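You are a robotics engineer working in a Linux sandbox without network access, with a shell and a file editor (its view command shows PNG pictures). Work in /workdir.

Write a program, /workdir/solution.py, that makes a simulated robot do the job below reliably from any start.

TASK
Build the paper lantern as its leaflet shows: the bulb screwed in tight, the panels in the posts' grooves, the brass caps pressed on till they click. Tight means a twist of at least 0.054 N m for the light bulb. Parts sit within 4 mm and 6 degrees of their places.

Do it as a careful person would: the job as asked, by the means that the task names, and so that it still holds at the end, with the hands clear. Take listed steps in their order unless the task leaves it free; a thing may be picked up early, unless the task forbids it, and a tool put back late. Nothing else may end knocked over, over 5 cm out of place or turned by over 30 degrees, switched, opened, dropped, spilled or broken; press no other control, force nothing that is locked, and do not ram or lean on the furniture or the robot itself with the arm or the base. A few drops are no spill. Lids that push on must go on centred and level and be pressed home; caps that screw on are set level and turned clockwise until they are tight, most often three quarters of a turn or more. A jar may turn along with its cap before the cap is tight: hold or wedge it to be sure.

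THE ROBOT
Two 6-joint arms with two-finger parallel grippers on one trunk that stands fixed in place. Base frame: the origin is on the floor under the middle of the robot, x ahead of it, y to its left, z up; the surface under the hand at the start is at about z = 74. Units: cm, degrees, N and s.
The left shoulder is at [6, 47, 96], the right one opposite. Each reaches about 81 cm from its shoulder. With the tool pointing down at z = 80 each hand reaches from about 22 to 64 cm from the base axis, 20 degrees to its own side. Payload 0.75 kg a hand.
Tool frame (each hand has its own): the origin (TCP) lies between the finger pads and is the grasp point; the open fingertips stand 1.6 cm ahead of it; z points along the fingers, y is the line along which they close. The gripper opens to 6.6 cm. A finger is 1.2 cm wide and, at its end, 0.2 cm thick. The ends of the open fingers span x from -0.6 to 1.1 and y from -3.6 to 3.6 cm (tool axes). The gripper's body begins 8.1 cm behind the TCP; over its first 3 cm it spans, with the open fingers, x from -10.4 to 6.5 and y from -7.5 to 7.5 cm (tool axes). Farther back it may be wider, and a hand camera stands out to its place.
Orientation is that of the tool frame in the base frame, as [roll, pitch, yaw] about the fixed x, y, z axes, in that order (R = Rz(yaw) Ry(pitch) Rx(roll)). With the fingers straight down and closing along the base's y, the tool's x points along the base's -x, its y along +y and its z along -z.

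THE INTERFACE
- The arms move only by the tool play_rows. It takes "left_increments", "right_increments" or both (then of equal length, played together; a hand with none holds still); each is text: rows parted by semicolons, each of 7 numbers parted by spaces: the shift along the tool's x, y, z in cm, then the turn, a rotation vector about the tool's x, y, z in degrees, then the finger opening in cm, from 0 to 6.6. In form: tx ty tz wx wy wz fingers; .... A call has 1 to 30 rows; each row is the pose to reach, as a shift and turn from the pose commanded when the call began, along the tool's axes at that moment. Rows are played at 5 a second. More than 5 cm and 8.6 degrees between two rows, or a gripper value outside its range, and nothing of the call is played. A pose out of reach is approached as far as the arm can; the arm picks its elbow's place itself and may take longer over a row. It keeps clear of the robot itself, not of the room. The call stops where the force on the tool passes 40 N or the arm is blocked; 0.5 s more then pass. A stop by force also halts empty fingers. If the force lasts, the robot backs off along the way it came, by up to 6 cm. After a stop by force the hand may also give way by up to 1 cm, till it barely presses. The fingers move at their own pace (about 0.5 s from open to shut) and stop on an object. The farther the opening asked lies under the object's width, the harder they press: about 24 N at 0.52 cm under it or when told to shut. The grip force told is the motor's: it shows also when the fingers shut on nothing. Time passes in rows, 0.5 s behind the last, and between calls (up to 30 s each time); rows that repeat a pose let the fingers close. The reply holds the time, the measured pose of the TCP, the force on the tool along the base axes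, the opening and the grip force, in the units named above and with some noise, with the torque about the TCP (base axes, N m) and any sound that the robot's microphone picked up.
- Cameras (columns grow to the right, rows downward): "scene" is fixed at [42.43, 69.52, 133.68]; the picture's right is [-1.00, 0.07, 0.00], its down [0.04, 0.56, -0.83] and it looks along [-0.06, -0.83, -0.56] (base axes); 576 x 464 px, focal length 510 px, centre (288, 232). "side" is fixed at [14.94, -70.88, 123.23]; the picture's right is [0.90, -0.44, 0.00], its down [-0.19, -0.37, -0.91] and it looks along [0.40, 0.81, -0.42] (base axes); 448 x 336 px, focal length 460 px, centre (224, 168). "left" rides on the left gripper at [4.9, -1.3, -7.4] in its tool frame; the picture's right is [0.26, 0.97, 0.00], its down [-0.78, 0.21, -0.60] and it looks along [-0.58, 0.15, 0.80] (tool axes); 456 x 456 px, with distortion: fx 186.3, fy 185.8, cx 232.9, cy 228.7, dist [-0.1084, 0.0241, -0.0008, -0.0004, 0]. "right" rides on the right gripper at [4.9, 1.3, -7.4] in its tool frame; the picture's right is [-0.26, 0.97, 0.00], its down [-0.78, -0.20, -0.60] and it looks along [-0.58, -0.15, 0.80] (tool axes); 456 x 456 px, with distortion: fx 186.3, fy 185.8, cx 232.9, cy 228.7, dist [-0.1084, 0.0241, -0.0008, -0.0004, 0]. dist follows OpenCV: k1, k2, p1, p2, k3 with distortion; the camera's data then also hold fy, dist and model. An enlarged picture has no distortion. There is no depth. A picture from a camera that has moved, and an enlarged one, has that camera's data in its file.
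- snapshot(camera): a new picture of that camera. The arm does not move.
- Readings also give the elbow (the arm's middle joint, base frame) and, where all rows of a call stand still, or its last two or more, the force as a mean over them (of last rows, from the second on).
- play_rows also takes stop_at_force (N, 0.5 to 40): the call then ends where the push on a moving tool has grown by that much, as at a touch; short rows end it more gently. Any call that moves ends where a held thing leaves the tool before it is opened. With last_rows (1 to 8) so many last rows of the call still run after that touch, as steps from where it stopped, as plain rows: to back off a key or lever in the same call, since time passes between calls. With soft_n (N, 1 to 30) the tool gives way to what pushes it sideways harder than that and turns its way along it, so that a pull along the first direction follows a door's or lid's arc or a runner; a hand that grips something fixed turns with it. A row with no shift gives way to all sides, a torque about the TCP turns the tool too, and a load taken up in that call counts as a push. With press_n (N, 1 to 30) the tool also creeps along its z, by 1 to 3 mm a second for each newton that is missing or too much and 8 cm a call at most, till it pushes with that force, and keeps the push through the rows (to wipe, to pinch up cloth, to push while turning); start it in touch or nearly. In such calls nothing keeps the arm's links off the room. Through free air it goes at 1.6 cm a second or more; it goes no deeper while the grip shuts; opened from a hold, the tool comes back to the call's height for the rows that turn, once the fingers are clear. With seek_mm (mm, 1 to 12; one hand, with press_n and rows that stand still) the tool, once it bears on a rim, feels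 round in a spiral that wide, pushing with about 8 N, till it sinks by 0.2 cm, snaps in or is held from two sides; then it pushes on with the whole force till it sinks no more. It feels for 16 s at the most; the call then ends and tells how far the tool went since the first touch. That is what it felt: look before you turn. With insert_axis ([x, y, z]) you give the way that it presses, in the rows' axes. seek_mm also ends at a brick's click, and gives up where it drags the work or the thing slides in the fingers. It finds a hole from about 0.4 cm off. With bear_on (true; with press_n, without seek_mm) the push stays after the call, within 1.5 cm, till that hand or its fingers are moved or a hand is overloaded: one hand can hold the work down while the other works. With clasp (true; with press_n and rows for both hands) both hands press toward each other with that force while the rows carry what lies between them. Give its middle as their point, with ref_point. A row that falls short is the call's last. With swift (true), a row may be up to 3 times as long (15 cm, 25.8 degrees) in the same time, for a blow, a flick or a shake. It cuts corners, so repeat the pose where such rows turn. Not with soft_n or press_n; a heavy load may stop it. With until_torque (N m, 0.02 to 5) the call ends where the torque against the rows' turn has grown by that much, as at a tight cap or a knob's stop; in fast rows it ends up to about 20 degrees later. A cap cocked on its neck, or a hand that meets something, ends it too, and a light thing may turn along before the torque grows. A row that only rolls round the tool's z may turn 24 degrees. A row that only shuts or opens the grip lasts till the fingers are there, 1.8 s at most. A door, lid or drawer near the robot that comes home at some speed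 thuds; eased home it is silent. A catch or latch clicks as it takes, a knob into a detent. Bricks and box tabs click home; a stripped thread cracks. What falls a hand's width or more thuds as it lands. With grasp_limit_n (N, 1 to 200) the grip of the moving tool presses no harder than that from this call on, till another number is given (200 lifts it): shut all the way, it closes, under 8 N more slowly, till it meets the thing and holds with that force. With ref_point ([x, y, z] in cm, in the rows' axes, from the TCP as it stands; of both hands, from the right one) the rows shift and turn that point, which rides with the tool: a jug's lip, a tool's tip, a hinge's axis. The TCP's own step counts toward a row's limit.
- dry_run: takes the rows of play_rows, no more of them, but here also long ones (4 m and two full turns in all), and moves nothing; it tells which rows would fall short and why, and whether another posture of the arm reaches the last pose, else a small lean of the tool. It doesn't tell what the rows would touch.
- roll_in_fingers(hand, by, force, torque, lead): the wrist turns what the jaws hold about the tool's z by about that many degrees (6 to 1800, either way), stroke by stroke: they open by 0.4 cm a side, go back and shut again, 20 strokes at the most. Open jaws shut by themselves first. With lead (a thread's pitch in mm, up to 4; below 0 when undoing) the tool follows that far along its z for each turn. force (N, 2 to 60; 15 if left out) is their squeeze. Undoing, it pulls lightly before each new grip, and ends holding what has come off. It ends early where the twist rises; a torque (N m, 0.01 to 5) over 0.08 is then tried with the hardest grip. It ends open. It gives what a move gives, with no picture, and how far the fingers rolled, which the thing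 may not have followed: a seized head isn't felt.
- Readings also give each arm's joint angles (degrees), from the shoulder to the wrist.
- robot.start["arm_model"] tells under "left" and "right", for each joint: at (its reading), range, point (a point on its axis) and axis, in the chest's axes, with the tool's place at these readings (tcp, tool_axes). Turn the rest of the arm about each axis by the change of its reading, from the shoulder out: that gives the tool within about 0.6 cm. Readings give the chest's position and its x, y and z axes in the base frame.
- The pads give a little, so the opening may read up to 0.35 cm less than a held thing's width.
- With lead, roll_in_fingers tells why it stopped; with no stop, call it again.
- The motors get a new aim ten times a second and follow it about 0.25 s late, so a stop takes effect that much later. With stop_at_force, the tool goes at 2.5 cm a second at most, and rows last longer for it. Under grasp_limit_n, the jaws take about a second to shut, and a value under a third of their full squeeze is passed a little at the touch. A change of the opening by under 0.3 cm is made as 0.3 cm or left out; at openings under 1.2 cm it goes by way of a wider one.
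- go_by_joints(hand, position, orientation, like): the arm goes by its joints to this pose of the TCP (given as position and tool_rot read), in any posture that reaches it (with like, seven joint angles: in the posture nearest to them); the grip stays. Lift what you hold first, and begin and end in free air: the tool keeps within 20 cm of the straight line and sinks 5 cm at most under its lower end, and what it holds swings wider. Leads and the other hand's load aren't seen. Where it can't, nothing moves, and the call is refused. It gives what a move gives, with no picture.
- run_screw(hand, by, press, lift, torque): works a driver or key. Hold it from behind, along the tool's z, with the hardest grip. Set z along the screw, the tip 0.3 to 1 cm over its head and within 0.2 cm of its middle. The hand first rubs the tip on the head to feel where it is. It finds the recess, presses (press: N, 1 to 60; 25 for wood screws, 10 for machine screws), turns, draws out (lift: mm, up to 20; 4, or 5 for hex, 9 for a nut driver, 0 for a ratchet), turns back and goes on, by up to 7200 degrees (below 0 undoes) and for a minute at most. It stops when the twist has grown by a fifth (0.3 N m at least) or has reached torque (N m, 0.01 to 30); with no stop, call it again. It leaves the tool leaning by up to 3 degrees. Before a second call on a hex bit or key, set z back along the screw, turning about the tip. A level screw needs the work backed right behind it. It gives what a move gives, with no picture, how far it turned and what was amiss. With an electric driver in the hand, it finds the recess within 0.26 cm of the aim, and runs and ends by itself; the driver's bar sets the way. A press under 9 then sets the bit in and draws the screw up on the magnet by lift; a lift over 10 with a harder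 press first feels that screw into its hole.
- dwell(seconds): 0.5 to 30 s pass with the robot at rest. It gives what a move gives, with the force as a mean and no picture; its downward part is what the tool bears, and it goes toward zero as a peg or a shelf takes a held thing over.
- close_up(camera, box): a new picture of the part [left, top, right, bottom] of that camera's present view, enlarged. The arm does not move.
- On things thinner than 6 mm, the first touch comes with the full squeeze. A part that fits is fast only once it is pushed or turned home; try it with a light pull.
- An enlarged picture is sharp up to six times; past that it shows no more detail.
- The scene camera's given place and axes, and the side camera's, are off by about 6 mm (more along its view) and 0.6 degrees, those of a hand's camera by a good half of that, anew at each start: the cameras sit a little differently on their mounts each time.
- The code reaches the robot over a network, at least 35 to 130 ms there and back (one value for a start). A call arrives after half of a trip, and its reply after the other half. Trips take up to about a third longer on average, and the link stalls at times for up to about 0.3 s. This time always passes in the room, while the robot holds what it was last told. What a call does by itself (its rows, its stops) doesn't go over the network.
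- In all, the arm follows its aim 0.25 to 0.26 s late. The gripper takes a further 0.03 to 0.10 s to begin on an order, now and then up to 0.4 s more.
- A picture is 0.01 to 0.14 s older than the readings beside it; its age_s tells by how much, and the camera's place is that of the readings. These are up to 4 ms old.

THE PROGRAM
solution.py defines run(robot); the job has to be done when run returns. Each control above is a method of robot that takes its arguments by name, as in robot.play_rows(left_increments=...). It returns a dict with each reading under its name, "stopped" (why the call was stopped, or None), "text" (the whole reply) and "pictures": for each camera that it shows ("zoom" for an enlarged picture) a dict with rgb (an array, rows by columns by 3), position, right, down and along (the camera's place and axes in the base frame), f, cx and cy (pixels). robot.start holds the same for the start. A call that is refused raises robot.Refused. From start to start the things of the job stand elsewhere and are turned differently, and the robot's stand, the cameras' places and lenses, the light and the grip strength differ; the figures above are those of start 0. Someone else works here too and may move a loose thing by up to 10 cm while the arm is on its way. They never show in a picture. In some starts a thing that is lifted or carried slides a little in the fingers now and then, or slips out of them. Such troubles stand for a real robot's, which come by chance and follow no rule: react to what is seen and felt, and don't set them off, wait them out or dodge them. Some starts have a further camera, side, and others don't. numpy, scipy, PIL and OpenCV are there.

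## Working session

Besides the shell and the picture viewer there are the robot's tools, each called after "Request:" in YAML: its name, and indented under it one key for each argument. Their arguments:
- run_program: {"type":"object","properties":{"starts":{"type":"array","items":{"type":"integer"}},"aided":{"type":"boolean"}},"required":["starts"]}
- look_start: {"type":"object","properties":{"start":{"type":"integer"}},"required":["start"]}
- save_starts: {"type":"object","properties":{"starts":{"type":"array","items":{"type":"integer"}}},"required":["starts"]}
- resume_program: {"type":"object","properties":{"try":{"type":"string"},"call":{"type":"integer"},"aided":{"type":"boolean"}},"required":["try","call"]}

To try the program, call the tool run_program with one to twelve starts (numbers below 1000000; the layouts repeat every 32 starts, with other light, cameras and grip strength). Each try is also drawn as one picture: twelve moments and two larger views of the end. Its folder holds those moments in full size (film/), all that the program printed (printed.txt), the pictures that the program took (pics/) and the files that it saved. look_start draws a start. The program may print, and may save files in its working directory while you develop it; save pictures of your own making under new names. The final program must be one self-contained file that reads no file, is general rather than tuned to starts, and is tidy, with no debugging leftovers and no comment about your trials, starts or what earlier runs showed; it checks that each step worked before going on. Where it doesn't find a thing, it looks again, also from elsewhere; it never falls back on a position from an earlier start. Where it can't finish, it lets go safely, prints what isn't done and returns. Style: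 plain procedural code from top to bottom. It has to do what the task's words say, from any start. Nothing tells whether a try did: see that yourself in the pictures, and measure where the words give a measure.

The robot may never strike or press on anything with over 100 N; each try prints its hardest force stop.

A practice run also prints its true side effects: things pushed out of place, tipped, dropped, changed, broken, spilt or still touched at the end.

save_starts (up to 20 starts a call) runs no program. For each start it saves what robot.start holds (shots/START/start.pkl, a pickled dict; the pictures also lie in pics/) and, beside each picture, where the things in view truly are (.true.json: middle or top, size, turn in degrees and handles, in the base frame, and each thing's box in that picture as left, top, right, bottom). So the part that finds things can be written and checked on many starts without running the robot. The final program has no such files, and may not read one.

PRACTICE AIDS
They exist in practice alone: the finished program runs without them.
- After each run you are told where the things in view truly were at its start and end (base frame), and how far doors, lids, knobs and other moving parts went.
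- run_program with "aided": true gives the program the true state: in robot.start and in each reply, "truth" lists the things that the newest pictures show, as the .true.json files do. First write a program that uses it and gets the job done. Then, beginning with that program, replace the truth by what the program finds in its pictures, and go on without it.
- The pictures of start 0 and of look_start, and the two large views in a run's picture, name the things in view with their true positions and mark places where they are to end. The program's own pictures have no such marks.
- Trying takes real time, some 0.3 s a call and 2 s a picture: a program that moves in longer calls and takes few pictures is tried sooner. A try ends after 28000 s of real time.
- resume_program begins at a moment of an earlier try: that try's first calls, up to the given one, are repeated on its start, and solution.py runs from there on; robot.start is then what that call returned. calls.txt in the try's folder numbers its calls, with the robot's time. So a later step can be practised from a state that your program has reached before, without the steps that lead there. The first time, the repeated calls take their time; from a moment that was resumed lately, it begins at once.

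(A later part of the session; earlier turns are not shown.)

```bash
cd /workdir; sed -n 1,69p src/k_site.py; sed -n 165,240p src/k_site.py; cat src/l_job.py
```

```text
# ---------------------------------------------------------------- a site where the arms can build
# The base seldom lies where all its sides can be reached. It is too heavy for an outstretched arm to
# lift, so it is slid to a better site, once what is in the way has been moved.

HOPELESS = 100.0


def imagine_built(cell, site, kind):
    """The cell as it will be, with the base at a site, when the parts of a kind have their turn."""
    trial = copy_of(cell)
    trial["poses"]["base"] = site
    for earlier in list(GOALS)[:list(GOALS).index(kind)]:
        for name, goals in zip(parts(cell, earlier), GOALS[earlier]):
            trial["poses"][name], trial["parents"][name] = goals[0], "base"
    return trial


def fitting_ease(cell, kind, sites, most):
    """For each site, how easily the posts or the panels get there, each to the seat that suits it."""
    names = parts(cell, kind)
    table = np.full((len(names), 4, len(sites)), -HOPELESS)
    for hand in HANDS:
        taking = np.array([ease_of_taking(cell, hand, name) for name in names])
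        tried = np.where((taking >= np.sort(taking)[:, -60:-59]) | (most > 0), taking, -np.inf).max(0)
        for k, goals in enumerate(GOALS[kind]):
            goals = goals if most else goals[:2]
            costs = np.tile(drop_costs(goals), len(sites))[:, None]
            there = ease(cell, hand, names[0], (sites[:, None] @ goals).reshape(-1, 4, 4), "held", tried - costs, RISE[kind], most)
            there = there.reshape(len(sites), len(goals), -1).max(1) - np.where(np.isfinite(tried), tried, 0)
            table[:, k] = np.maximum(table[:, k], (taking[:, None] + there).max(2))
    return np.max([table[range(len(names)), order].sum(0) for order in itertools.permutations(range(4), len(names))], 0)


def distances_to(bodies, sites):
    return gaps([(sites, SHAPES["base"]["boxes"])], box_list(bodies))


def body_of(cell, name):
    return [(pose_of(cell, name), shape_of(name)["boxes"])]


def loose_parts(cell):
    return [name for name in parts(cell, *RESTS) if cell["parents"][name] != "base"]


def fixed_bodies(cell):
    return cell["scenery"] + loose_bodies(cell, parts(cell, "base", *RESTS))


def base_path(cell, site):
    """Poses through which the base can slide to a site, clear of the racks and of as many loose parts as may be."""
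    start, share = levelled(pose_of(cell, "base"), site[2, 3]), np.linspace(0, 1, 9)
    angle = wrap(heading(site[:3, 0]) - heading(start[:3, 0]), np.pi / 2)
    early, late = np.clip(2 * share, 0, 1), np.clip(2 * share - 1, 0, 1)
    bow, paths, costs = 1 - np.abs(1 - 2 * share), [], []
    for aside in [np.zeros(3), *(3.5 * turn_z(all_round(8))[:, :3, 0])]:
        for moving, turning in ((share, share), (late, early), (early, late)):
            shifts = np.outer(moving, (site - start)[:3, 3] * (1, 1, 0)) + np.outer(bow, aside)
            paths.append(shift(*shifts.T) @ start @ turn_z(turning * angle))
            costs.append(np.linalg.norm(np.diff(shifts, axis=0), axis=1).sum() / 5)
    for bodies, cost in [(fixed_bodies(cell), 100)] + [(body_of(cell, name), RELAY_COST) for name in loose_parts(cell)]:
        distances = distances_to(bodies, np.concatenate(paths)).reshape(len(paths), -1)
        needed = np.minimum(distances[:, [0, -1]].min(1) - 0.05, 1.0)
        costs += cost * (distances.min(1) < np.maximum(needed, 0)) - 0.3 * np.minimum(distances, 2).mean(1)
    return paths[np.argmin(costs)] if np.min(costs) < 50 else None


        turns = np.abs(wrap(heading(sites[:, :3, 0]) - heading(sites[k, :3, 0]), np.pi / 2))
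        likeness = np.maximum(likeness, 6 * (np.linalg.norm(sites[:, :2, 3] - sites[k, :2, 3], axis=1) + 10 * turns < 4))
        scores[k] = -np.inf
    return best


def clear_path(cell, path):
    for _ in range(16):
        locate_lost(cell)
        names = [name for name in parts(cell, *GOALS) if holder_of(cell, name)] or in_the_way(cell, path)
        if not names:
            return
        (score, hand, grip, place), name = max(((best_clearing(cell, name, path), name) for name in names),
                                               key=lambda move: move[0][0])
        if holder_of(cell, name):
            insist(score > -np.inf, f"there is no place for {name}")
            put_down(cell, hand, place)
        elif score > -np.inf:
            pick_up(cell, hand, name, grip)
        else:
            return


def path_length(path):
    """How far a corner of the base is from where the path would bring it."""
    return np.linalg.norm(apply(path[-1], FRAME_HOLES) - apply(path[0], FRAME_HOLES), axis=1).max()


def watch_base(cell, against):
    loosen(cell, "base", doubt((0.15, 0.15, 0.1), (1, 1, 7)))
    return sharpen(cell, "base", against, FRAME_HOLES, 0.1, ["base"], rounds=2)["base"] or find_turned(cell)


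def slide_base(cell, path):
    """Takes the base by its socket and draws it along a path. The hand bears its weight, or it would not turn."""
    count, _, hand, grip = sliding_grip(cell, path)
    take_hold(cell, hand, "base", grip)
    make_room(cell, hand, posture(shoulder(cell, hand), tool_for(cell, hand, path[:count])))
    ease_in(cell, hand, (path[0], 0 * Z))
    site, pull = path[-1], np.zeros(3)
    for _ in range(7):
        path = base_path(cell, site) if watch_base(cell, hand) else None
        count = 0 if path is None or path_length(path) < 0.5 else sliding_grip(cell, path)[0]
        if count < 2:
            break
        path = path[1:count if path_length(path) < 7 else min(count, 5)]
        if ease_in(cell, hand, *[(shift(*pull) @ place, 0 * Z) for place in path])["stopped"]:
            break
        pull = np.clip(pull / 2 + (path[-1] - pose_of(cell, "base"))[:3, 3] * (0.7, 0.7, 0), -1.5, 1.5)
    place = levelled(pose_of(cell, "base"), site[2, 3])
    ease_in(cell, hand, (place, -WEIGHT["base"] * Z))
    let_go(cell, hand, place, resting_doubt("base", place, 0.4, 4))
    if not (sharpen(cell, "base", None, FRAME_HOLES, 0.05, ["base"], rounds=3)["base"] or find_turned(cell)):
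        lose(cell, "base")


def set_base(cell, site):
    """Brings the base to the site, or as near to it as a few grips do, and makes room round it."""
    for _ in range(4):
        locate_lost(cell)
        path = base_path(cell, site)
        if path is None or path_length(path) < 0.9:
            break
        clear_path(cell, path)
        if np.allclose(path[0], pose_of(cell, "base"), atol=0.3) and sliding_grip(cell, path)[0] > 1:
            slide_base(cell, path)
    locate_lost(cell)
    clear_path(cell, levelled(pose_of(cell, "base"), site[2, 3])[None])


def keep_site(cell, site):
    """Brings the base back to its site if it has shifted to a much worse one."""
    here = levelled(pose_of(cell, "base"), site[2, 3])
    set_base(cell, site if sum(wall_eases(cell, here)) < sum(wall_eases(cell, site)) - 2 * RELAY_COST else here)


# ---------------------------------------------------------------- the job

SETTERS = {"bulb": set_bulb, "post": set_post, "panel": set_panel, "frame": set_top_frame, "cap": set_cap}


def park(cell):
    for hand in HANDS:
        travel(cell, hand, PARKED[hand], opening=None if cell["arms"][hand]["holds"] else 6.6)


def find(cell, names):
    missing = find_parts(cell, [name for name in names if name not in cell["poses"]])
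    insist(not missing, " and ".join(missing) + " not found")


def survey(cell):
    """Finds the kit, and learns from the base where the hands and the cameras really are."""
    persist(cell, find, ["base"])
    for camera in fixed_cameras(cell):
        look(cell, camera, ["base"], round_about(corners_of(cell, "base"), 3))
    persist(cell, find, ["racks"])
    set_scenery(cell)
    fill_racks(cell)
    for hand in HANDS:
        persist(cell, calibrate, hand)
        travel(cell, hand, PARKED[hand])
    persist(cell, locate_racks)
    persist(cell, read_grooves)
    park(cell)
    persist(cell, check_places, ["base"])
    persist(cell, find, KIT)


def next_pair(cell, kind):
    """Which part to fit next and where, so that the others can still be fitted; seats far from the arms come first."""
    names = [name for name in KIT if kind_of(name) == kind and name not in cell["fitted"].values()]
    seats = [k for k in range(len(GOALS[kind])) if (kind, k) not in cell["fitted"]]
    for name in names:
        if cell["parents"][name] not in (None, "racks"):
            return name, cell["bound for"]
    goals = [seat(cell, local) for local in GOALS[kind]]
    moves = {(name, k): best_move(cell, name, goals[k], drop_costs(goals[k]), RISE[kind]) for name in names for k in seats}
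    floor = -3 * RELAY_COST if kind in RESTS else -40
    pairs = max((list(zip(names, order)) for order in itertools.permutations(seats)),
                key=lambda pairs: sum(max(moves[pair][0], floor) for pair in pairs))
    name, cell["bound for"] = max(pairs, key=lambda pair: max(moves[pair][0], -100) / 3 + np.linalg.norm(
        goals[pair[1]][0, :2, 3] - SHOULDER[moves[pair][1]][:2, 3]) * (kind == "post"))
    return name, cell["bound for"]


def is_seated(cell, name, k):
    """Looks whether a part that has been let go of is at its seat. If it seems not to be, a hand looks again."""
    kind, parent, left_at = kind_of(name), cell["parents"][name], cell["poses"][name]
    for helper, tolerance in ((None, 0.1), (nearest_free_hand(cell, name), 0.04)):
        if helper:
            set_frame(cell, name, left_at, doubt(0.25, 2), parent)
        seen = sharpen(cell, name, parent, shape_of(name)["boxes"][0], tolerance, [parent, name], helper)[name]
        place = on_frame(cell, GOALS[kind][k][0]) if kind == "cap" else seat(cell, GOALS[kind][k][0])
        offset = inverse(place) @ pose_of(cell, name)
        aside, above = np.hypot(*offset[:2, 3]), abs(offset[2, 3])
        if seen and aside < (0.6 if kind in LYING else 0.4) and above < (0.6 if helper or kind in LYING else 0.3) and (
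                offset[2, 2] > np.cos(10 * DEG)):
            return True
    if not seen:
        lose(cell, name)
    return False


def fit_next(cell, kind):
    locate_lost(cell)
    name, k = next_pair(cell, kind)
    SETTERS[kind](cell, name, k)
    insist(is_seated(cell, name, k), f"{name} is not at its seat")
    cell["fitted"][kind, k] = name


def back_off(cell):
    """Opens empty hands and takes the hands out of close quarters."""
    for hand in HANDS:
        arm, tool = cell["arms"][hand], pose_of(cell, hand)
        if gaps(arm_at(cell, hand, joints(cell, hand)[None]), room(cell))[0] < 1:
            if not arm["holds"]:
                set_fingers(cell, hand, min(6.6, max(arm["opening"], arm["width"] + 1.2)))
            go_straight(cell, hand, shift(0, 0, 2) @ tool if arm["holds"] else tool @ shift(0, 0, -3))


def put_back(cell, kinds):
    """Puts a part of these kinds that a hand holds back where it came from."""
    for hand in HANDS:
        name = cell["arms"][hand]["holds"]
        if name and kind_of(name) in kinds:
            pose, parent = cell["rested"][name]
            put_down(cell, hand, pose_of(cell, parent) @ pose)


def persist(cell, step, *arguments):
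    """Does a step, and begins it again where it meets trouble. Gives what the step gives."""
    for attempt in range(7):
        try:
            if attempt:
                back_off(cell)
            if attempt in (2, 4):
                put_back(cell, RESTS)
            return step(cell, *arguments)
        except (RuntimeError, cell["robot"].Refused) as trouble:
            print(f"Trouble: {trouble}.")
    raise RuntimeError("a step has failed again and again")


def build(cell, done):
    for hand in HANDS:
        restate_aim(cell, hand)
    set_scenery(cell)
    park(cell)
    survey(cell)
    site = choose_site(cell)
    persist(cell, set_base, site)
    for kind, seats in GOALS.items():
        for _ in seats:
            persist(cell, fit_next, kind)
            if kind == "cap":
                persist(cell, press_cap, list(cell["fitted"].values())[-1])
        if kind == "bulb":
            persist(cell, screw_bulb)
            persist(cell, keep_site, site)
        done.append(kind)


def run(robot):
    cell, done = start_cell(robot), []
    for stage, arguments in ((build, [done]), (put_back, [SHAPES]), (back_off, []), (park, [])):
        try:
            stage(cell, *arguments)
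        except (RuntimeError, robot.Refused) as trouble:
            print(f"Stopped: {trouble}.")
    left = [kind for kind in GOALS if kind not in done]
    print("Not done: " + ", ".join(left) + "." if left else "The lantern is built.")
```

```bash
cd /workdir; cat src/h_grips.py; cat src/i_handling.py
```

```text
# ---------------------------------------------------------------- ways to hold the parts
# A grip is a pose of the tool in the part's axes. A cap that is taken askew turns as the fingers
# shut, so each grip has a second pose for when it is held. Ease is the opposite of cost.

BACK, SPARE, LIFT = 4.5, 0.9, 4.5
LAST_RESORT = 15.0
SLANT = {"bulb": 0.55, "cap": 0.12}


def grip_set(kind, grips, cost, width, squeeze=200, held=None):
    body = [(grips, np.concatenate([body_boxes(hand) for hand in HANDS]))]
    keep = gaps(body, box_list([(np.eye(4), SHAPES[kind]["boxes"])])) > 0.7
    return {"taken": grips[keep], "held": (grips if held is None else held)[keep], "cost": cost[keep],
            "width": (width + 0 * cost)[keep], "squeeze": squeeze}


def base_grips():
    azimuth, lean = combinations(all_round(24), np.array([0, 15, 30, 45, 57]) * DEG)
    low_edge = FINGER_TIP * np.cos(lean) + 0.6 * np.sin(lean)
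    grips = shift(0, 0, BASE_TOP + 0.4 + low_edge) @ tool_turn(azimuth, lean) @ shift(-0.3, 0, 0)
    grips[:, :2, 3] -= 0.5 * grips[:, :2, 2]
    return grip_set("base", grips, (lean / (35 * DEG)) ** 2, 3.15)


def post_grips():
    height, azimuth, lean = combinations([8, 9.5, 11, 12.5, 14], all_round(4), np.arange(-60, 71, 10) * DEG)
    cost = ((height - 9) / 4) ** 2 + ((np.abs(lean) - 40 * DEG) / (30 * DEG)) ** 2 + 1.0 * (lean <= 0)
    return grip_set("post", shift(0, 0, height) @ tool_turn(azimuth, lean) @ shift(-0.3, 0, 0), cost, 1.6)


def panel_grips():
    along, azimuth, lean = combinations(np.arange(-3.75, 3.8, 0.75), all_round(2), np.arange(-70, 71, 10) * DEG)
    grips = turn_z(azimuth) @ shift(along, 0, PANEL_HEIGHT - 0.3) @ tool_turn(0, lean) @ shift(-0.3, 0, 0)
    return grip_set("panel", grips, (along / 3.5) ** 2 + (lean / (60 * DEG)) ** 2 + 0.5 * (lean < -20 * DEG), 0.5)


def frame_grips():
    azimuth, lean = combinations(all_round(2), np.arange(-30, 61, 10) * DEG)
    grips = shift(0, 0, HANDLE_TOP - 0.6) @ tool_turn(azimuth, lean) @ shift(-0.3, 0, 0)
    return grip_set("frame", grips, ((lean - 15 * DEG) / (35 * DEG)) ** 2, 1.22)


def round_grips(kind, heights, skews, pull):
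    """Grips all round a body of revolution; and, for one that lies, grips that are askew to it."""
    leans = np.arange(-130, 131, 10) * DEG
    sideways = all_round(24)[np.abs(np.sin(all_round(24))) < SLANT[kind]]
    height, azimuth, lean, skew = np.c_[combinations(heights, all_round(24), leans, [0]),
                                        combinations(heights, sideways, leans, np.array(skews) * DEG)]
    width = 2 * np.interp(height + 0.5, *SHAPES[kind]["profile"].T[::-1]) + 2 * np.abs(skew)
    return shift(0, 0, height), skew, tool_turn(azimuth, lean) @ shift(-0.3, 0, -pull), width


def cap_grips():
    middle, skew, grips, width = round_grips("cap", [1.3], np.r_[-120:-14:15, 15:121:15], 0.95)
    endways = np.abs(skew) > 50 * DEG
    return grip_set("cap", middle @ turn_x(skew) @ grips, (wrap(skew, np.pi / 2) / (20 * DEG)) ** 2 + 2 * endways,
                    np.where(endways, 2.7 + 0.4 * np.abs(np.cos(skew)), width),
                    held=middle @ turn_x(endways * np.sign(skew) * np.pi / 2) @ grips)


def bulb_grips():
    middle, skew, grips, width = round_grips("bulb", [1.0, 2.5, 3.9, 5.3], [-30, -15, 15, 30], 0.4)
    cost = (skew / (15 * DEG)) ** 2 + ((middle[:, 2, 3] - 4.8) / 2.5) ** 2
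    return grip_set("bulb", middle @ turn_x(skew) @ grips, cost, width, 12)


GRIPS = {"base": base_grips(), "post": post_grips(), "panel": panel_grips(), "frame": frame_grips(),
         "cap": cap_grips(), "bulb": bulb_grips()}


def clearance(cell, hand, tools, opening, fixed):
    """The room that an arm has at these tool poses. The fingertips may come right down to the table."""
    base = shoulder(cell, hand)
    bodies = arm_bodies(hand, link_poses(base, posture(base, tools)), opening)
    lowered = np.concatenate([shift(0, 0, -0.8) @ fixed[0][:1], fixed[0][1:]]), fixed[1]
    return np.minimum(gaps(bodies[:-2], fixed, 2.0) - 0.5, gaps(bodies[-2:], lowered, 1.5))


def reach_ease(cell, hand, tools, rise, least_elbow):
    """How far from the limits of its joints an arm is at these tool poses, above them and behind them."""
    qs = posture(shoulder(cell, hand), np.array([tools, shift(0, 0, rise) @ tools, tools @ shift(0, 0, -BACK)]))
    bend = np.minimum(joint_room(qs), qs[..., 2] - least_elbow).min(0) / DEG
    lean = np.arccos(np.clip(-tools[..., 2, 2], -1, 1)) / DEG
    costs = (np.maximum(15 - bend, 0) / 8) ** 2 + (lean / 70) ** 4 + LAST_RESORT * ((bend < 1) | (lean > 78))
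    return np.where((bend > -2) & (lean < 82), -costs, -np.inf)


def ease(cell, hand, name, places, state, before, rise=LIFT, most=1200):
    """For each place of a part and each grip, how easily a hand comes and goes there, added to an ease before.

    Only the most promising are tried for room; with most = 0, what stands in the way is disregarded.
    """
    grips, widths = GRIPS[kind_of(name)][state], GRIPS[kind_of(name)]["width"]
    if holder_of(cell, name):
        grips, widths = inverse(cell["poses"][name])[None], np.array([cell["arms"][hand]["width"]])
    result = np.zeros((len(places), len(grips))) + before
    slant, down = np.abs(places[:, 2, :3] @ grips[:, :3, 1].T), places[:, 2, :3] @ grips[:, :3, 2].T < -0.2
    place, grip = np.nonzero(np.isfinite(result) & down & (slant < (0.6 if len(grips) == 1 else SLANT.get(kind_of(name), 0.12))))
    tools = places[place] @ grips[grip]
    reach = reach_ease(cell, hand, tools, rise, 25 * DEG if state == "taken" else 35 * DEG)
    score = result[place, grip] + reach - (slant[place, grip] / 0.25) ** 2
    best = np.flatnonzero(np.isfinite(score))
    best = best[np.argsort(-score[best])[:most or None]]
    fixed, free = room(cell, [name]), np.full(len(best), 1.5)
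    for up, back in ((0, 0), (0, 0.5), (0, 1), (0.33, 0), (0.66, 0), (1, 0)):
        if most and len(best):
            passing = shift(0, 0, up * rise) @ tools[best] @ shift(0, 0, -back * BACK)
            free = np.minimum(free, clearance(cell, hand, passing, widths[grip[best]] + SPARE * (up == 0), fixed))
            best, free = best[free > -0.3], free[free > -0.3]
    result[:] = -np.inf
    result[place[best], grip[best]] = score[best] - (np.maximum(1.2 - free, 0) / 0.6) ** 2 - LAST_RESORT * (free < 0.1)
    return result


def lift_for(cell, name):
    """How far a part has to be lifted to be free."""
    return RISE[kind_of(name)] if cell["parents"][name] == "base" else LIFT


def ease_of_taking(cell, hand, name):
    """For each grip, how easily a hand takes a part where it is. Grips like those tried before count less."""
    if holder_of(cell, name):
        return np.array([0 if holder_of(cell, name) == hand else -np.inf])
    grips, pose = GRIPS[kind_of(name)], pose_of(cell, name)
    repeats = sum(np.linalg.norm((pose @ grips["taken"] - tool) * (3, 3, 3, 1), axis=(1, 2)) < 2
                  for by, tool in cell["tried"] if by == hand and np.linalg.norm((tool - pose)[:3, 3]) < 15)
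    return ease(cell, hand, name, pose[None], "taken", -grips["cost"] - 3 * repeats, lift_for(cell, name))[0]


def best_move(cell, name, places, costs=0, rise=LIFT):
    """The easiest way to carry a part to one of the places: its ease, the hand, the grip's and the place's index."""
    moves = []
    for hand in HANDS:
        before = ease_of_taking(cell, hand, name) - np.reshape(costs, (-1, 1))
        scores = ease(cell, hand, name, places, "held", before, rise)
        place, grip = np.unravel_index(np.argmax(scores), scores.shape)
        moves.append((scores[place, grip], hand, grip, place))
    return max(moves, key=lambda move: move[0])


# ---------------------------------------------------------------- where the parts belong, in the base's axes

GROOVE_TOP = POST_TOP - BASE_TOP
OVER_PINS = GROOVE_TOP + 2.6
BULB_TIGHT, BULB_LEAD = 3.04, 0.28


def post_place(corner):
    """A post at a corner, its grooves facing its neighbours."""
    return shift(*PITCH * CORNERS[corner], HOLE_FLOOR) @ turn_z(np.pi + corner * np.pi / 2)


def panel_place(side, flip=0, along=0, across=0, height=0, swing=0, end=1):
    """A panel on a side. One of its ends is shifted toward its post and outward; the other swings out."""
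    return (turn_z(side * np.pi / 2) @ shift(end * (PANEL_HALF + along), PITCH + across, BASE_TOP + height)
            @ turn_z(-end * swing) @ shift(-end * PANEL_HALF, 0, 0) @ turn_z(flip * np.pi))


# In the leaflet's order: for each seat of a kind, the poses at which a hand may let go of the part.
GOALS = {"bulb": [shift(0, 0, SOCKET_TOP - 0.9) @ turn_z(all_round(24))],
         "post": [post_place(corner)[None] for corner in range(4)],
         "panel": [panel_place(side, np.arange(6) % 2, height=np.repeat([0, 2, 4], 2)) for side in range(4)],
         "frame": [shift(0, 0, POST_TOP) @ turn_z(all_round(4))],
         "cap": [shift(x, y, POST_TOP + PLATE) @ turn_z(all_round(24)) for x, y in PITCH * CORNERS]}
RISE = {"bulb": LIFT, "post": LIFT, "panel": OVER_PINS, "frame": LIFT, "cap": 3.0}


def seat(cell, local):
    """Carries a pose, or a stack of them, from the base's axes to the room's."""
    return pose_of(cell, "base") @ local


def drop_costs(goals):
    return goals[:, 2, 3] - goals[0, 2, 3]


# ---------------------------------------------------------------- taking, carrying and letting go

WEIGHT = {"frame": 1.0, "base": 6.5}
RELAY_COST = 3.5
TABLE_EDGE = -8.0
RESTS = {"cap": np.r_[turn_z(all_round(12)) @ LYING["cap"], turn_z(all_round(12))],
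         "bulb": turn_z(all_round(12)) @ LYING["bulb"], "frame": turn_z(all_round(12))}


def go_to(cell, hand, tool, **options):
    """Brings the tool to a pose through free air, with the other arm out of the way."""
    q = posture(shoulder(cell, hand), tool)
    make_room(cell, hand, [q])
    insist(travel(cell, hand, q, **options) or (
        travel(cell, OTHER[hand], PARKED[OTHER[hand]]) and travel(cell, hand, q, **options)), "no free way")


def widest_opening(cell, hand, name, tool, width):
    """An opening that leaves the fingers as much room outside as inside."""
    spares = np.arange(SPARE, 2.3, 0.2)
    free = clearance(cell, hand, np.array([tool] * len(spares)), width + spares, room(cell, [name]))
    return min(6.6, width + spares[np.argmax(np.minimum(free + 0.1, spares / 2) + 0.05 * spares)])


def reach_for(cell, hand, name, grip, width):
    """Looks at a part once more from close by and puts the open fingers round it."""
    planned = pose_of(cell, name) @ grip
    go_to(cell, hand, planned @ shift(0, 0, -BACK), opening=widest_opening(cell, hand, name, planned, width), hold=1)
    seen = sharpen(cell, name, hand, [grip[:3, 3]], 0.12, [name], rounds=3)[name]
    if seen == 0 or (not seen and cell["parents"][name] is None):
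        lose(cell, name)
    insist(seen, f"{name} is not where it was")
    tool = pose_of(cell, name) @ grip
    insist(np.linalg.norm(tool[:3, 3] - planned[:3, 3]) < 1.5, f"{name} has moved")
    make_room(cell, hand, [posture(shoulder(cell, hand), tool)])
    settle(cell, hand, tool @ shift(0, 0, -2.8), 0.25)
    settle(cell, hand, tool, 0.2, tries=2)


def take_hold(cell, hand, name, grip):
    holding, arm = GRIPS[kind_of(name)], cell["arms"][hand]
    taken, held, width = (holding[key][grip] for key in ("taken", "held", "width"))
    cell["tried"] = cell["tried"][-3:] + [(hand, pose_of(cell, name) @ taken)]
    reach_for(cell, hand, name, taken, width)
    tool = pose_of(cell, name) @ taken
    set_fingers(cell, hand, 0, grasp_limit_n=holding["squeeze"])
    miss = to_twist(inverse(pose_of(cell, hand)) @ tool) * (1, 0, 1, 0, 1, 0)
    if cell["parents"][name] in (None, "racks"):
        cell["rested"][name] = cell["poses"][name], cell["parents"][name]
    set_frame(cell, name, from_twist(miss) @ inverse(held), doubt(0.01, 0.1), hand)
    loosen(cell, name, slide_doubt(cell, name, 0.15, 2))
    if kind_of(name) in LYING:
        askew = max(abs(held[2, 1]), abs(taken[2, 1] - held[2, 1]))
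        loosen(cell, name, doubt(0.03, (2, 2, 4 + 30 * askew * (askew < 0.7)), held))
    arm.update(holds=name, lift=WEIGHT.get(name, 0))


def pick_up(cell, hand, name, grip):
    rise = lift_for(cell, name)
    take_hold(cell, hand, name, grip)
    go_straight(cell, hand, shift(0, 0, rise) @ pose_of(cell, hand), 1.2, hold=1)
    line_up(cell, hand, None, shape_of(name)["boxes"][0], 0.25)
    cell["tried"] = []


def let_go(cell, hand, pose, covariance, parent=None):
    """Opens the fingers and draws back. The part is taken to be at this pose."""
    arm = cell["arms"][hand]
    name, tool = arm["holds"], pose_of(cell, hand)
    arm.update(holds=None, lift=0)
    set_frame(cell, name, pose, covariance, parent)
    set_fingers(cell, hand, widest_opening(cell, hand, name, tool, arm["width"] + 0.2))
    go_straight(cell, hand, tool @ shift(0, 0, -BACK))


def tool_for(cell, hand, place):
    """The tool's pose that brings the held part to a place."""
    return place @ inverse(cell["poses"][cell["arms"][hand]["holds"]])


def bring_over(cell, hand, place, rise=LIFT):
    go_to(cell, hand, tool_for(cell, hand, shift(0, 0, rise) @ place), hold=1)
    make_room(cell, hand, [posture(shoulder(cell, hand), tool_for(cell, hand, place))])


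def hover(cell, hand, place, tolerance=0.2, tries=3):
    """Brings the held part to a place in free air."""
    settle(cell, hand, tool_for(cell, hand, place), tolerance, cell["poses"][cell["arms"][hand]["holds"]][:3, 3], tries)


def ease_in(cell, hand, *steps, pace=0.8):
    """Goes on through places of the held part, each with the force that it exerts if it is held up there."""
    return push(cell, hand, [(tool_for(cell, hand, place), force) for place, force in steps], pace)


def line_up(cell, hand, onto, points, tolerance, others=()):
    """Looks at the held part, and at what it goes onto, till some points of it are known well against that.

    Where the cameras at hand do not suffice, the other hand comes to look. A part that may lie anywhere on
    the table can be put down unseen.
    """
    name = cell["arms"][hand]["holds"]
    loosen(cell, name, slide_doubt(cell, name, 0.15, 3))
    if onto:
        loosen(cell, "base", doubt((0.1, 0.1, 0), (0, 0, 0.7)))
    names = [onto] * bool(onto) + list(others) + [name]
    seen = sharpen(cell, name, onto, points, tolerance, names)
    if not seen[name]:
        loosen(cell, name, slide_doubt(cell, name, 0.5, 20))
    if not seen[name] or seen.get(onto) == 0 or point_doubt(cell, onto, name, points) > 2 * tolerance:
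        working = grown(arm_at(cell, hand, joints(cell, hand)), 5)
        again = sharpen(cell, name, onto, points, tolerance, names, OTHER[hand], working, 3)
        if onto == "base" and seen[onto] == again[onto] == 0:
            lose(cell, onto)
        insist(onto not in cell["lost"], "the base has moved")
        insist(seen[name] or again[name] or (not onto and kind_of(name) in RESTS), f"{name} is not seen in the hand")


def on_table(cell):
    return [name for name in parts(cell, "base", *RESTS) if cell["parents"][name] is None]


def put_down(cell, hand, place):
    name = cell["arms"][hand]["holds"]
    check_places(cell, [other for other in on_table(cell) if np.linalg.norm((pose_of(cell, other) - place)[:2, 3])
                        < 11 + sum(np.abs(shape_of(part)["boxes"][..., :2]).max() for part in (name, other))])
    others = box_list(loose_bodies(cell))
    insist(gaps([(place[None], shape_of(name)["boxes"])], others)[0] > 0, f"the place for {name} is taken")
    bring_over(cell, hand, place)
    line_up(cell, hand, None, [(0, 0, 0)], 0.2)
    hover(cell, hand, shift(0, 0, 1.2) @ place, 0.3)
    ease_in(cell, hand, (place, -(1 + cell["arms"][hand]["lift"]) * Z))
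    let_go(cell, hand, place, resting_doubt(name, place, 0.4, 6))
    sharpen(cell, name, hand, [(0, 0, 0)], 0.15, [name], rounds=2)


def table_spots(cell, step):
    """Points of the table before the leaflets that things may be put on."""
    return apply(pose_of(cell, "racks"), grid_points(np.arange(-5, 27, step), np.arange(-39, 9, step), [0]))


def resting_places(cell, name, margin, count):
    """Some poses at which a part may be put down, a margin away from everything else."""
    places = (shift(*table_spots(cell, 1.5).T)[:, None] @ RESTS[kind_of(name)]).reshape(-1, 4, 4)
    places = cell["random"].permutation(places)[:5 * count]
    fixed = box_list(cell["scenery"] + loose_bodies(cell, [name]) + cell["reserved"])
    return places[gaps([(places, shape_of(name)["boxes"])], fixed, margin + 0.1) > margin][:count]


def onward_ease(cell, name, places, goals, before):
    """How easily a part could get from each of the places to a goal, at once or by way of one more place."""
    kind, results = kind_of(name), []
    cell = dict(cell, parents={**cell["parents"], name: None})
    for hand in HANDS:
        at_goal = ease(cell, hand, name, goals, "held", -GRIPS[kind]["cost"], RISE[kind], 3000).max(0)
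        for grips in (at_goal, -GRIPS[kind]["cost"] - 4 * RELAY_COST):
            results.append(ease(cell, hand, name, places, "taken", before[:, None] + grips).max(1))
    return np.max(results, 0)


def best_relay(cell, name, goals, later):
    """The best move to a place on the table, from where the part can be brought to a goal in a later cell."""
    best, taking = (-np.inf, None, None, None), [ease_of_taking(cell, hand, name) for hand in HANDS]
    for margin, count in ((4, 300), (2.5, 500), (1.5, 800), (1, 1200)):
        enough = best[0] > np.max(taking) - 3 * RELAY_COST or np.max(taking) == -np.inf
        places = [] if enough else resting_places(cell, name, margin, count)
        if len(places):
            putting = np.array([ease(cell, hand, name, places, "held", before, most=3000) for hand, before in zip(HANDS, taking)])
            scores = onward_ease(later, name, places, goals, putting.max((0, 2))) - RELAY_COST
            k = np.argmax(scores)
            hand, grip = np.unravel_index(np.argmax(putting[:, k]), putting[:, k].shape)
            best = max(best, (scores[k], HANDS[hand], grip, places[k]), key=lambda move: move[0])
    return best


def fetch(cell, name, goals):
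    """Takes a part so that it can be brought to one of the goals, if need be by way of a place on the table.

    Gives the hand that has it and the goal's index.
    """
    kind = kind_of(name)
    for _ in range(10):
        locate_lost(cell)
        holder = holder_of(cell, name)
        score, hand, grip, goal = best_move(cell, name, goals, drop_costs(goals), RISE[kind])
        relay = best_relay(cell, name, goals, cell) if score < -1.5 * RELAY_COST and kind in RESTS else (-np.inf,)
        if holder and relay[0] > score:
            put_down(cell, holder, relay[3])
        elif holder and score > -np.inf:
            return holder, goal
        elif holder:
            tools = tool_for(cell, holder, goals)
            free = np.minimum(clearance(cell, holder, tools, cell["arms"][holder]["width"], room(cell)),
                              10 * joint_room(posture(shoulder(cell, holder), tools)))
            insist(free.max() > -0.2, f"{name} is held so that it cannot be put anywhere")
            return holder, np.argmax(free)
        else:
            score, hand, grip = max((score, hand, grip), relay[:3], key=lambda move: move[0])
            insist(score > -np.inf, f"{name} is out of reach")
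            pick_up(cell, hand, name, grip)
    raise RuntimeError(f"{name} cannot be brought to its place")
```

```bash
cd /workdir; cat src/j_steps.py; cat dev/s_full.py; cat sub.py
```

```text
# ---------------------------------------------------------------- the bulb

def depth_at(cell, name, place):
    """How far the origin of a part lies below a place."""
    return -(inverse(place) @ pose_of(cell, name))[2, 3]


def set_bulb(cell, name, _):
    hand, k = fetch(cell, name, seat(cell, GOALS["bulb"][0]))
    goal = GOALS["bulb"][0][k]
    bring_over(cell, hand, seat(cell, goal), 4)
    for _ in range(5):
        line_up(cell, hand, "base", [(0, 0, 0)], 0.08)
        hover(cell, hand, shift(0, 0, 1.4) @ seat(cell, goal), 0.15)
        ease_in(cell, hand, (seat(cell, goal), -2 * Z))
        line_up(cell, hand, "base", [(0, 0, 0)], 0.15)
        offset = (inverse(seat(cell, goal)) @ pose_of(cell, name))[:3, 3]
        if offset[2] < 0.45 and np.hypot(*offset[:2]) < 0.45:
            let_go(cell, hand, goal, doubt(0.1, 4), "base")
            return
        ease_in(cell, hand, (shift(0, 0, 3) @ seat(cell, goal), 0 * Z))
    raise RuntimeError("the bulb does not go into its socket")


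def free_stroke(cell, hand, place):
    """The longest turn of the wrist, upright over a place, that has room: its angle and the tool's pose at its start."""
    rolls = np.arange(-150, 151, 10) * DEG
    qs = posture(shoulder(cell, hand), place @ tool_turn(0, 0)) + np.zeros((len(rolls), 1))
    qs[:, 5] = rolls
    tools = forward(shoulder(cell, hand), qs)
    free = (joint_room(qs) > 0) & (clearance(cell, hand, shift(0, 0, -1.2) @ tools, 5.4, room(cell, ["bulb"])) > 0.8)
    length, _, first = max((np.argmin(np.r_[free[k:k + 19], False]), -abs(k - 6), k) for k in range(len(rolls)))
    return (length - 1) * 10 * DEG, tools[first]


def roll_wrist(cell, hand, angle, hold=0):
    """Turns the last joint alone. Gives the robot's reply."""
    angles = np.r_[np.linspace(0, angle, int(abs(angle) / (15 * DEG)) + 2)[1:], [angle] * hold]
    return play(cell, hand, cell["arms"][hand]["aim"] + np.outer(angles, np.eye(6)[5]))


def turn_bulb(cell, hand, stroke):
    """One stroke, in short steps where the thread may end. Tells whether the bulb held against the fingers.

    The hand bears down while it turns; otherwise the thread would lift the base and turn it along.
    """
    arm = cell["arms"][hand]
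    arm.update(goal=joints(cell, hand), trim=np.zeros(6))
    push(cell, hand, [(pose_of(cell, hand), -3 * Z)])
    first, width, felt = arm["aim"][5], arm["width"], 0
    step = (cell["poses"]["bulb"][2, 3] - BULB_TIGHT - 0.15) / BULB_LEAD * 2 * np.pi
    while felt < 2 and first + stroke - arm["aim"][5] > 2 * DEG:
        step = min(max(step, 20 * DEG) if not felt else 6 * DEG, first + stroke - arm["aim"][5])
        reply = roll_wrist(cell, hand, step, hold=1)
        slipped = bool(reply["stopped"]) or arm["width"] < width - 0.35
        felt, step = 2 * slipped + (felt + 1) * (reply[hand + "_ft_torque"][2] > 0.11), 0
    eased = arm["aim"] + give(cell, hand, link_poses(shoulder(cell, hand), joints(cell, hand)), 4 * Z)
    play(cell, hand, eased[None])
    set_fingers(cell, hand, 5.4)
    roll_wrist(cell, hand, first - arm["aim"][5])
    return felt >= 2


def screw_bulb(cell):
    """Turns the bulb stroke by stroke, till it is down on its socket and the wrist feels it hold."""
    locate_lost(cell)
    over = shift(*apply(pose_of(cell, "bulb"), (0, 0, 5.6)))
    hand = max(HANDS, key=lambda hand: free_stroke(cell, hand, over)[0] + joint_room(
        posture(shoulder(cell, hand), over @ tool_turn(0, 0)) * (1, 1, 1, 1, 1, 0)))
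    stroke, tool = free_stroke(cell, hand, over)
    insist(stroke > 0, "there is no room to turn the bulb")
    reach_for(cell, hand, "bulb", inverse(pose_of(cell, "bulb")) @ tool, 3.6)
    holds, idle = 0, 0
    for _ in range(int(14 * np.pi / stroke)):
        tool[:3, 3] = apply(pose_of(cell, "bulb"), (0, 0, 5.4))
        miss = pose_of(cell, hand)[:3, 3] - tool[:3, 3]
        if np.hypot(*miss[:2]) > 0.2 or abs(miss[2]) > 0.5:
            settle(cell, hand, tool, 0.2, tries=2)
        set_fingers(cell, hand, 0, grasp_limit_n=min(12 + 2 * idle, 16))
        insist(cell["arms"][hand]["width"] > 2.5, "the bulb is not between the fingers")
        holds = (holds + 1) * turn_bulb(cell, hand, stroke)
        loosen(cell, "base", doubt((0.1, 0.1, 0), (0, 0, 3)))
        loosen(cell, "bulb", doubt((0.02, 0.02, 0.2), (1.5, 1.5, 0)))
        seen = sharpen(cell, "bulb", "base", [(0, 0, 7)], 0.06, ["base", "bulb"])
        if seen["base"] == 0 and not find_turned(cell):
            lose(cell, "base")
        insist(seen["bulb"] and not cell["lost"], "the bulb is not seen on the base")
        above = cell["poses"]["bulb"][2, 3] - BULB_TIGHT
        idle += above < 0.1
        if holds and above < 0.14 * holds:
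            go_straight(cell, hand, shift(0, 0, BACK) @ pose_of(cell, hand))
            return
    raise RuntimeError("the bulb does not get tight")


# ---------------------------------------------------------------- the posts

def tipped_post(hole, side, inset, height):
    """A post that leans toward one corner of its hole, its lowest point inset from that corner and at a height."""
    lowest = np.r_[0.8 * side, 0]
    lean = from_twist(np.r_[0, 0, 0, 8 * DEG * unit(np.cross(Z, lowest))])
    return hole @ shift(*(0.8 - inset) * side, height) @ lean @ shift(*-lowest)


def tipping_sides(cell, hand, hole):
    """The two corners of a hole that lie toward the hand, the one that leaves the arm more room first."""
    toward = CORNERS[np.argsort(CORNERS @ (inverse(hole) @ tool_for(cell, hand, hole))[:2, 2])[:2]]
    tools = tool_for(cell, hand, np.array([tipped_post(hole, side, 0.3, 1.6) for side in toward]))
    free = clearance(cell, hand, tools, 1.6, room(cell)) + np.minimum(joint_room(posture(shoulder(cell, hand), tools)), 0.1) * 10
    return toward[np.argsort(-free)[[0, int(free.min() > 0.5)]]]


def set_post(cell, name, corner):
    """Dips a corner of the post's foot into the hole, draws it into the hole's corner and rights the post there."""
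    hand, _ = fetch(cell, name, seat(cell, GOALS["post"][corner]))
    bring_over(cell, hand, seat(cell, post_place(corner)), 5)
    for attempt in range(8):
        hole = seat(cell, post_place(corner))
        side = tipping_sides(cell, hand, hole)[attempt % 2]
        go_straight(cell, hand, tool_for(cell, hand, tipped_post(hole, side, 0.3, 3)), hold=1)
        line_up(cell, hand, "base", [(0, 0, 0)], 0.06)
        hole = seat(cell, post_place(corner))
        draw = hole[:3, :2] @ unit(side)
        hover(cell, hand, tipped_post(hole, side, 0.3, 2.5))
        ease_in(cell, hand, (tipped_post(hole, side, 0.25, 1.85), -0.8 * Z),
                (tipped_post(hole, side, 0, 1.6), 0.8 * draw - 1.2 * Z))
        ease_in(cell, hand, (shift(0, 0, 1.5) @ hole, 0.4 * draw - 1.5 * Z))
        if depth_at(cell, name, hole) > -1.65:
            ease_in(cell, hand, (shift(0, 0, 0.8) @ hole, -1.5 * Z))
        if depth_at(cell, name, hole) > -1.2:
            ease_in(cell, hand, (hole, -3 * Z))
            line_up(cell, hand, "base", [(0, 0, 0)], 0.15)
            if abs(depth_at(cell, name, seat(cell, post_place(corner)))) < 0.4:
                let_go(cell, hand, post_place(corner), doubt((0.03, 0.03, 0.1), (0.7, 0.7, 1)), "base")
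                return
        ease_in(cell, hand, (shift(0, 0, 3) @ hole, 0 * Z))
    raise RuntimeError(f"{name} does not go into its hole")


# ---------------------------------------------------------------- the panels
# The grooves are hardly wider than a panel, but a post rocks in its hole and rights itself. So an
# edge of the panel tips a post over a little and slides along it, till the groove falls onto the edge.

PANEL_FEET = [(PANEL_HALF, 0, 0), (-PANEL_HALF, 0, 0)]
SWING = 11 * DEG


def rocking_posts(cell, corners):
    """The posts at these corners; they may have rocked since they were last seen."""
    posts = [cell["fitted"]["post", corner % 4] for corner in corners]
    for post in posts:
        loosen(cell, post, doubt((0.02, 0.02, 0), (0.8, 0.8, 1)))
    return posts


def in_grooves(cell, hand, side):
    """Whether both posts stand as close to the held panel as they can only with its edges in their grooves."""
    posts = rocking_posts(cell, (side, side + 1))
    line_up(cell, hand, "base", PANEL_FEET, 0.06, posts)
    feet = apply(pose_of(cell, cell["arms"][hand]["holds"]), PANEL_FEET)
    return all(np.abs(apply(inverse(pose_of(cell, post)), feet)[:, :2]).max(1).min() < 0.74 for post in posts)


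def slide_panel(cell, hand, side, flip, end, ways, pace):
    ease_in(cell, hand, *[(seat(cell, panel_place(side, flip, *way, end)), 0 * Z) for way in ways], pace=pace)


def latch_panel(cell, hand, side, flip, end, sweep):
    """Brings one edge into its groove from the side, swings the other in and lets the second post fall onto it."""
    low, slot = GROOVE_TOP - 1.2, (cell, hand, side, flip, end)
    bring_over(cell, hand, seat(cell, panel_place(side, flip, -0.6, 0, OVER_PINS, SWING, end)), 0.7)
    line_up(cell, hand, "base", PANEL_FEET, 0.08, rocking_posts(cell, (side, side + 1)))
    hover(cell, hand, seat(cell, panel_place(side, flip, -0.6, 0, GROOVE_TOP + 0.8, SWING, end)))
    slide_panel(*slot, [(-0.6, 0, low, SWING)], 0.8)
    slide_panel(*slot, [(0.1, across, low, SWING) for across in (0, sweep, -sweep, 0)], 0.25)
    slide_panel(*slot, [(0.6, 0, low, SWING), (0.6, 0, low, 0)], 0.5)
    for height in (low, low - 1):
        slide_panel(*slot, [(0, across, height, 0) for across in (0, sweep, -sweep, 0)], 0.25)
        if in_grooves(cell, hand, side):
            return True
    return False


def lower_panel(cell, hand, goal):
    """Slides the panel down its grooves. Tells whether nothing held it up, or only the base."""
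    name = cell["arms"][hand]["holds"]
    for height in (8, 4, 0):
        place = seat(cell, shift(0, 0, max(BASE_TOP + height - goal[2, 3], 0)) @ goal)
        ease_in(cell, hand, (place, -Z * (height == 0)), pace=1.0)
        if depth_at(cell, name, place) < -0.7:
            ease_in(cell, hand, (shift(0, 0, -depth_at(cell, name, place)) @ place, 0 * Z))
            line_up(cell, hand, "base", PANEL_FEET, 0.1)
            return apply(inverse(pose_of(cell, "base")) @ pose_of(cell, name), PANEL_FEET)[:, 2].min() < BASE_TOP + 0.4
    return True


def set_panel(cell, name, side):
    hand, k = fetch(cell, name, seat(cell, GOALS["panel"][side]))
    flip = k % 2
    ends = sorted((1, -1), key=lambda end: -joint_room(posture(shoulder(cell, hand), tool_for(
        cell, hand, seat(cell, panel_place(side, flip, -0.6, 0, OVER_PINS, SWING, end))))))
    for attempt in range(6):
        end, sweep = ends[attempt // 2 % 2], 0.4 + 0.1 * (attempt % 2)
        if latch_panel(cell, hand, side, flip, end, sweep) and lower_panel(cell, hand, GOALS["panel"][side][k]):
            let_go(cell, hand, panel_place(side, flip), doubt((0.1, 0.05, 0.3), (0.7, 0.3, 0.3)), "base")
            return
        slide_panel(cell, hand, side, flip, end, [(0, 0, OVER_PINS + 0.7, 0)], 1.0)
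    raise RuntimeError(f"{name} does not go into its grooves")


# ---------------------------------------------------------------- the top frame

FRAME_HOLES = np.c_[PITCH * CORNERS, np.zeros(4)]


def over_pins(cell, place, posts):
    """The place, shifted and turned to where the posts' pins really are."""
    tips = apply(inverse(place), [apply(pose_of(cell, post), (0, 0, POST_TIP)) for post in posts])[:, :2]
    holes = PITCH * np.sign(tips)
    twist = (holes[:, 0] * tips[:, 1] - holes[:, 1] * tips[:, 0]).sum() / (holes ** 2).sum()
    return place @ flat_pose(*tips.mean(0), twist, 0)


def set_top_frame(cell, name, _):
    hand, k = fetch(cell, name, seat(cell, GOALS["frame"][0]))
    goal = GOALS["frame"][0][k]
    bring_over(cell, hand, seat(cell, goal))
    for _ in range(6):
        posts = rocking_posts(cell, range(4))
        line_up(cell, hand, "base", FRAME_HOLES, 0.07, posts)
        place = over_pins(cell, seat(cell, goal), posts)
        hover(cell, hand, shift(0, 0, 2.7) @ place, 0.12, 4)
        ease_in(cell, hand, (shift(0, 0, 1.2) @ place, 0 * Z), pace=0.4)
        if depth_at(cell, name, place) > -1.7:
            ease_in(cell, hand, (place, -2 * Z), pace=0.5)
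            line_up(cell, hand, "base", FRAME_HOLES, 0.15)
            if np.abs(apply(inverse(seat(cell, goal)) @ pose_of(cell, name), FRAME_HOLES)[:, 2]).max() < 0.7:
                let_go(cell, hand, goal, doubt((0.2, 0.2, 0.1), (0.5, 0.5, 1.5)), "base")
                return
        ease_in(cell, hand, (shift(0, 0, 4) @ place, 0 * Z))
    raise RuntimeError("the frame does not go onto the pins")


# ---------------------------------------------------------------- the caps

def on_frame(cell, goal):
    """A cap's goal, shifted to the hole of the frame where that really is."""
    place = seat(cell, goal)
    holes = apply(pose_of(cell, "frame"), FRAME_HOLES + PLATE * Z)
    place[:3, 3] = holes[np.argmin(np.linalg.norm(holes - place[:3, 3], axis=1))]
    return place


def let_sway(cell):
    loosen(cell, "frame", doubt((0.15, 0.15, 0.01), (0.1, 0.1, 0.7)))


def set_cap(cell, name, corner):
    hand, k = fetch(cell, name, seat(cell, GOALS["cap"][corner]))
    goal, cell["snaps"] = GOALS["cap"][corner][k], 0
    bring_over(cell, hand, seat(cell, goal), RISE["cap"])
    for _ in range(6):
        let_sway(cell)
        line_up(cell, hand, "frame", [(0, 0, 0)], 0.06)
        hover(cell, hand, shift(0, 0, 1.6) @ on_frame(cell, goal), 0.12, 4)
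        ease_in(cell, hand, (shift(0, 0, 0.5) @ on_frame(cell, goal), -1.5 * Z), pace=0.5)
        let_sway(cell)
        line_up(cell, hand, "frame", [(0, 0, 0)], 0.1)
        offset = pose_of(cell, name)[:3, 3] - on_frame(cell, goal)[:3, 3]
        if offset[2] < 0.6 and np.hypot(*offset[:2]) < 0.5:
            place = inverse(pose_of(cell, "frame")) @ shift(0, 0, 0.2) @ on_frame(cell, goal)
            let_go(cell, hand, place, doubt((0.06, 0.06, 0.15), 2), "frame")
            return
        ease_in(cell, hand, (shift(0, 0, RISE["cap"]) @ on_frame(cell, goal), 0 * Z))
    raise RuntimeError(f"{name} does not go onto its pin")


def pressing_pose(cell, name):
    """The hand, its pose and its opening with which the fingertips straddle a cap's knob.

    The hand leans only toward one of its fingers, so that the knob cannot slide out from between them.
    """
    azimuth, lean, roll = combinations(all_round(24), np.array([-7, 0, 7]) * DEG, np.arange(-45, 46, 7.5) * DEG)
    knob = apply(pose_of(cell, name), KNOB_HEIGHT * Z)
    spread = np.maximum(np.abs(roll), 22 * DEG) + cell["random"].uniform(0, 7 * DEG)
    tools = shift(*knob) @ tool_turn(azimuth, lean) @ turn_x(roll) @ shift(-TIPS[0], 0, -TIPS[2] - KNOB * np.cos(spread))
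    costs, options = (lean / (5 * DEG)) ** 2 + (roll / (20 * DEG)) ** 2 + cell["random"].uniform(0, 0.5, len(roll)), []
    for hand in HANDS:
        qs = posture(shoulder(cell, hand), tools)
        scores = reach_ease(cell, hand, tools, 1.5, 25 * DEG) - costs - joint_travel(cell, hand, qs) / 200
        for k in np.flatnonzero(np.isfinite(scores) & (clearance(cell, hand, tools, 1.6, room(cell, [name])) > 0.5)):
            bending = (torques(link_poses(shoulder(cell, hand), qs[k]), knob, 20 * Z) / STIFFNESS)[3:]
            options.append((scores[k] - np.linalg.norm(bending) / (2 * DEG), hand, k))
    insist(options, f"{name} is out of reach")
    _, hand, k = max(options)
    return hand, tools[k], 2 * KNOB * np.sin(spread[k])


def bear_on_cap(cell, name):
    """Presses on a cap with the fingertips, harder step by step and without drifting, till it snaps."""
    hand, tool, opening = pressing_pose(cell, name)
    grip, snaps = inverse(pose_of(cell, name)) @ tool, cell["snaps"]
    let_sway(cell)
    reach_for(cell, hand, name, grip @ shift(0, 0, -1), 0.5)
    set_fingers(cell, hand, opening)
    tool = pose_of(cell, name) @ grip
    push(cell, hand, [(tool, 1.5 * tool[:3, 2])], 0.5)
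    rest, against = apply(tool, TIPS), np.zeros(3)
    for force in range(5, 33, 3):
        stopped = push(cell, hand, [(shift(*against) @ tool, -force * Z)], 0.6)["stopped"]
        drift = apply(pose_of(cell, hand), TIPS) - rest
        if cell["snaps"] > snaps or stopped or drift[2] < -0.9:
            break
        against = np.clip(against - drift * (0.7, 0.7, 0), -1, 1)
    push(cell, hand, [(tool, 0 * Z)], 1.0)
    go_straight(cell, hand, tool @ shift(0, 0, -3), opening=2.6)


def cap_gap(cell, name):
    """Looks how high a cap stands over the frame."""
    cell["poses"][name] = shift(0, 0, PLATE + 0.1 - cell["poses"][name][2, 3]) @ cell["poses"][name]
    let_sway(cell)
    loosen(cell, name, doubt((0.02, 0.02, 0.15), 1))
    sharpen(cell, name, "frame", [(0, 0, 0)], 0.025, ["frame", name], nearest_free_hand(cell, name), rounds=3)
    return cell["poses"][name][2, 3] - PLATE


def press_cap(cell, name):
    """Presses on a cap till it has been heard to snap and is seen to be down."""
    for allowed in (0.1, 0.1, 0.11, 0.13, 0.15):
        if cell["snaps"] and cap_gap(cell, name) < allowed:
            return
        bear_on_cap(cell, name)
    raise RuntimeError(f"{name} has not clicked")
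_survey=survey
def survey(cell):
    try: _survey(cell)
    finally:
        if 'base' in cell['poses'] and 'racks' in cell['poses']: compare(cell)
    checkpoint(cell,'surveyed')
import inspect
def caller(n=2): return sys._getframe(n).f_code.co_name
_push=push
def push(c,h,s,*a,**k):
    r=_push(c,h,s,*a,**k)
    if caller()=='press_cap': say('  press tips mm',((apply(pose_of(c,h),TIPS)-apply(s[-1][0],TIPS))*10).round(1),apply(pose_of(c,h),TIPS),'F',s[-1][1],'read',c['arms'][h]['force'],'w',c['arms'][h]['width'],r[h+'_grasp_force'])
    return r
traced('roll_wrist',None,lambda r,c,h,a,**k:('%.0f'%(a/DEG),'tq',r[h+'_ft_torque'][2],'w',r[h+'_width'],'g',r[h+'_grasp_force'],'Fz',r[h+'_force'][2],'z',r[h+'_position'][2]))
traced('turn_bulb',lambda c,h,s:('bulb z %.2f'%c['poses']['bulb'][2,3],'base',brief(pose_of(c,'base'))),lambda r,*a:(r,))
traced('watch_base',None,lambda r,c,h:(r and round(r,2),brief(pose_of(c,'base'))))
traced('find_turned',None,lambda r,c:(r,))
traced('is_at',None,lambda r,c,*a,**k:(a[0],r))
traced('pressing_pose',None,lambda r,c,n:(r[0],'opening',r[2],'x',r[1][:3,0],'y',r[1][:3,1],'z',r[1][:3,2]))
run=guarded(run)
def sub(f,a,b):
    f=f if '/' in f else __import__('glob').glob('/workdir/src/%s*.py'%f)[0]
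    t=open(f).read();assert t.count(a)==1,(f,a[:80],t.count(a));open(f,'w').write(t.replace(a,b))
def setfn(f,name,new):
    """replaces a top-level function"""
    import re
    f=f if '/' in f else __import__('glob').glob('/workdir/src/%s*.py'%f)[0]
    t=open(f).read();m=re.search(r'^def %s\(.*?(?=\n\n\n|\Z)'%name,t,re.S|re.M);assert m,name
    open(f,'w').write(t[:m.start()]+new.strip('\n')+('\n' if m.end()==len(t) else '')+t[m.end():])
```

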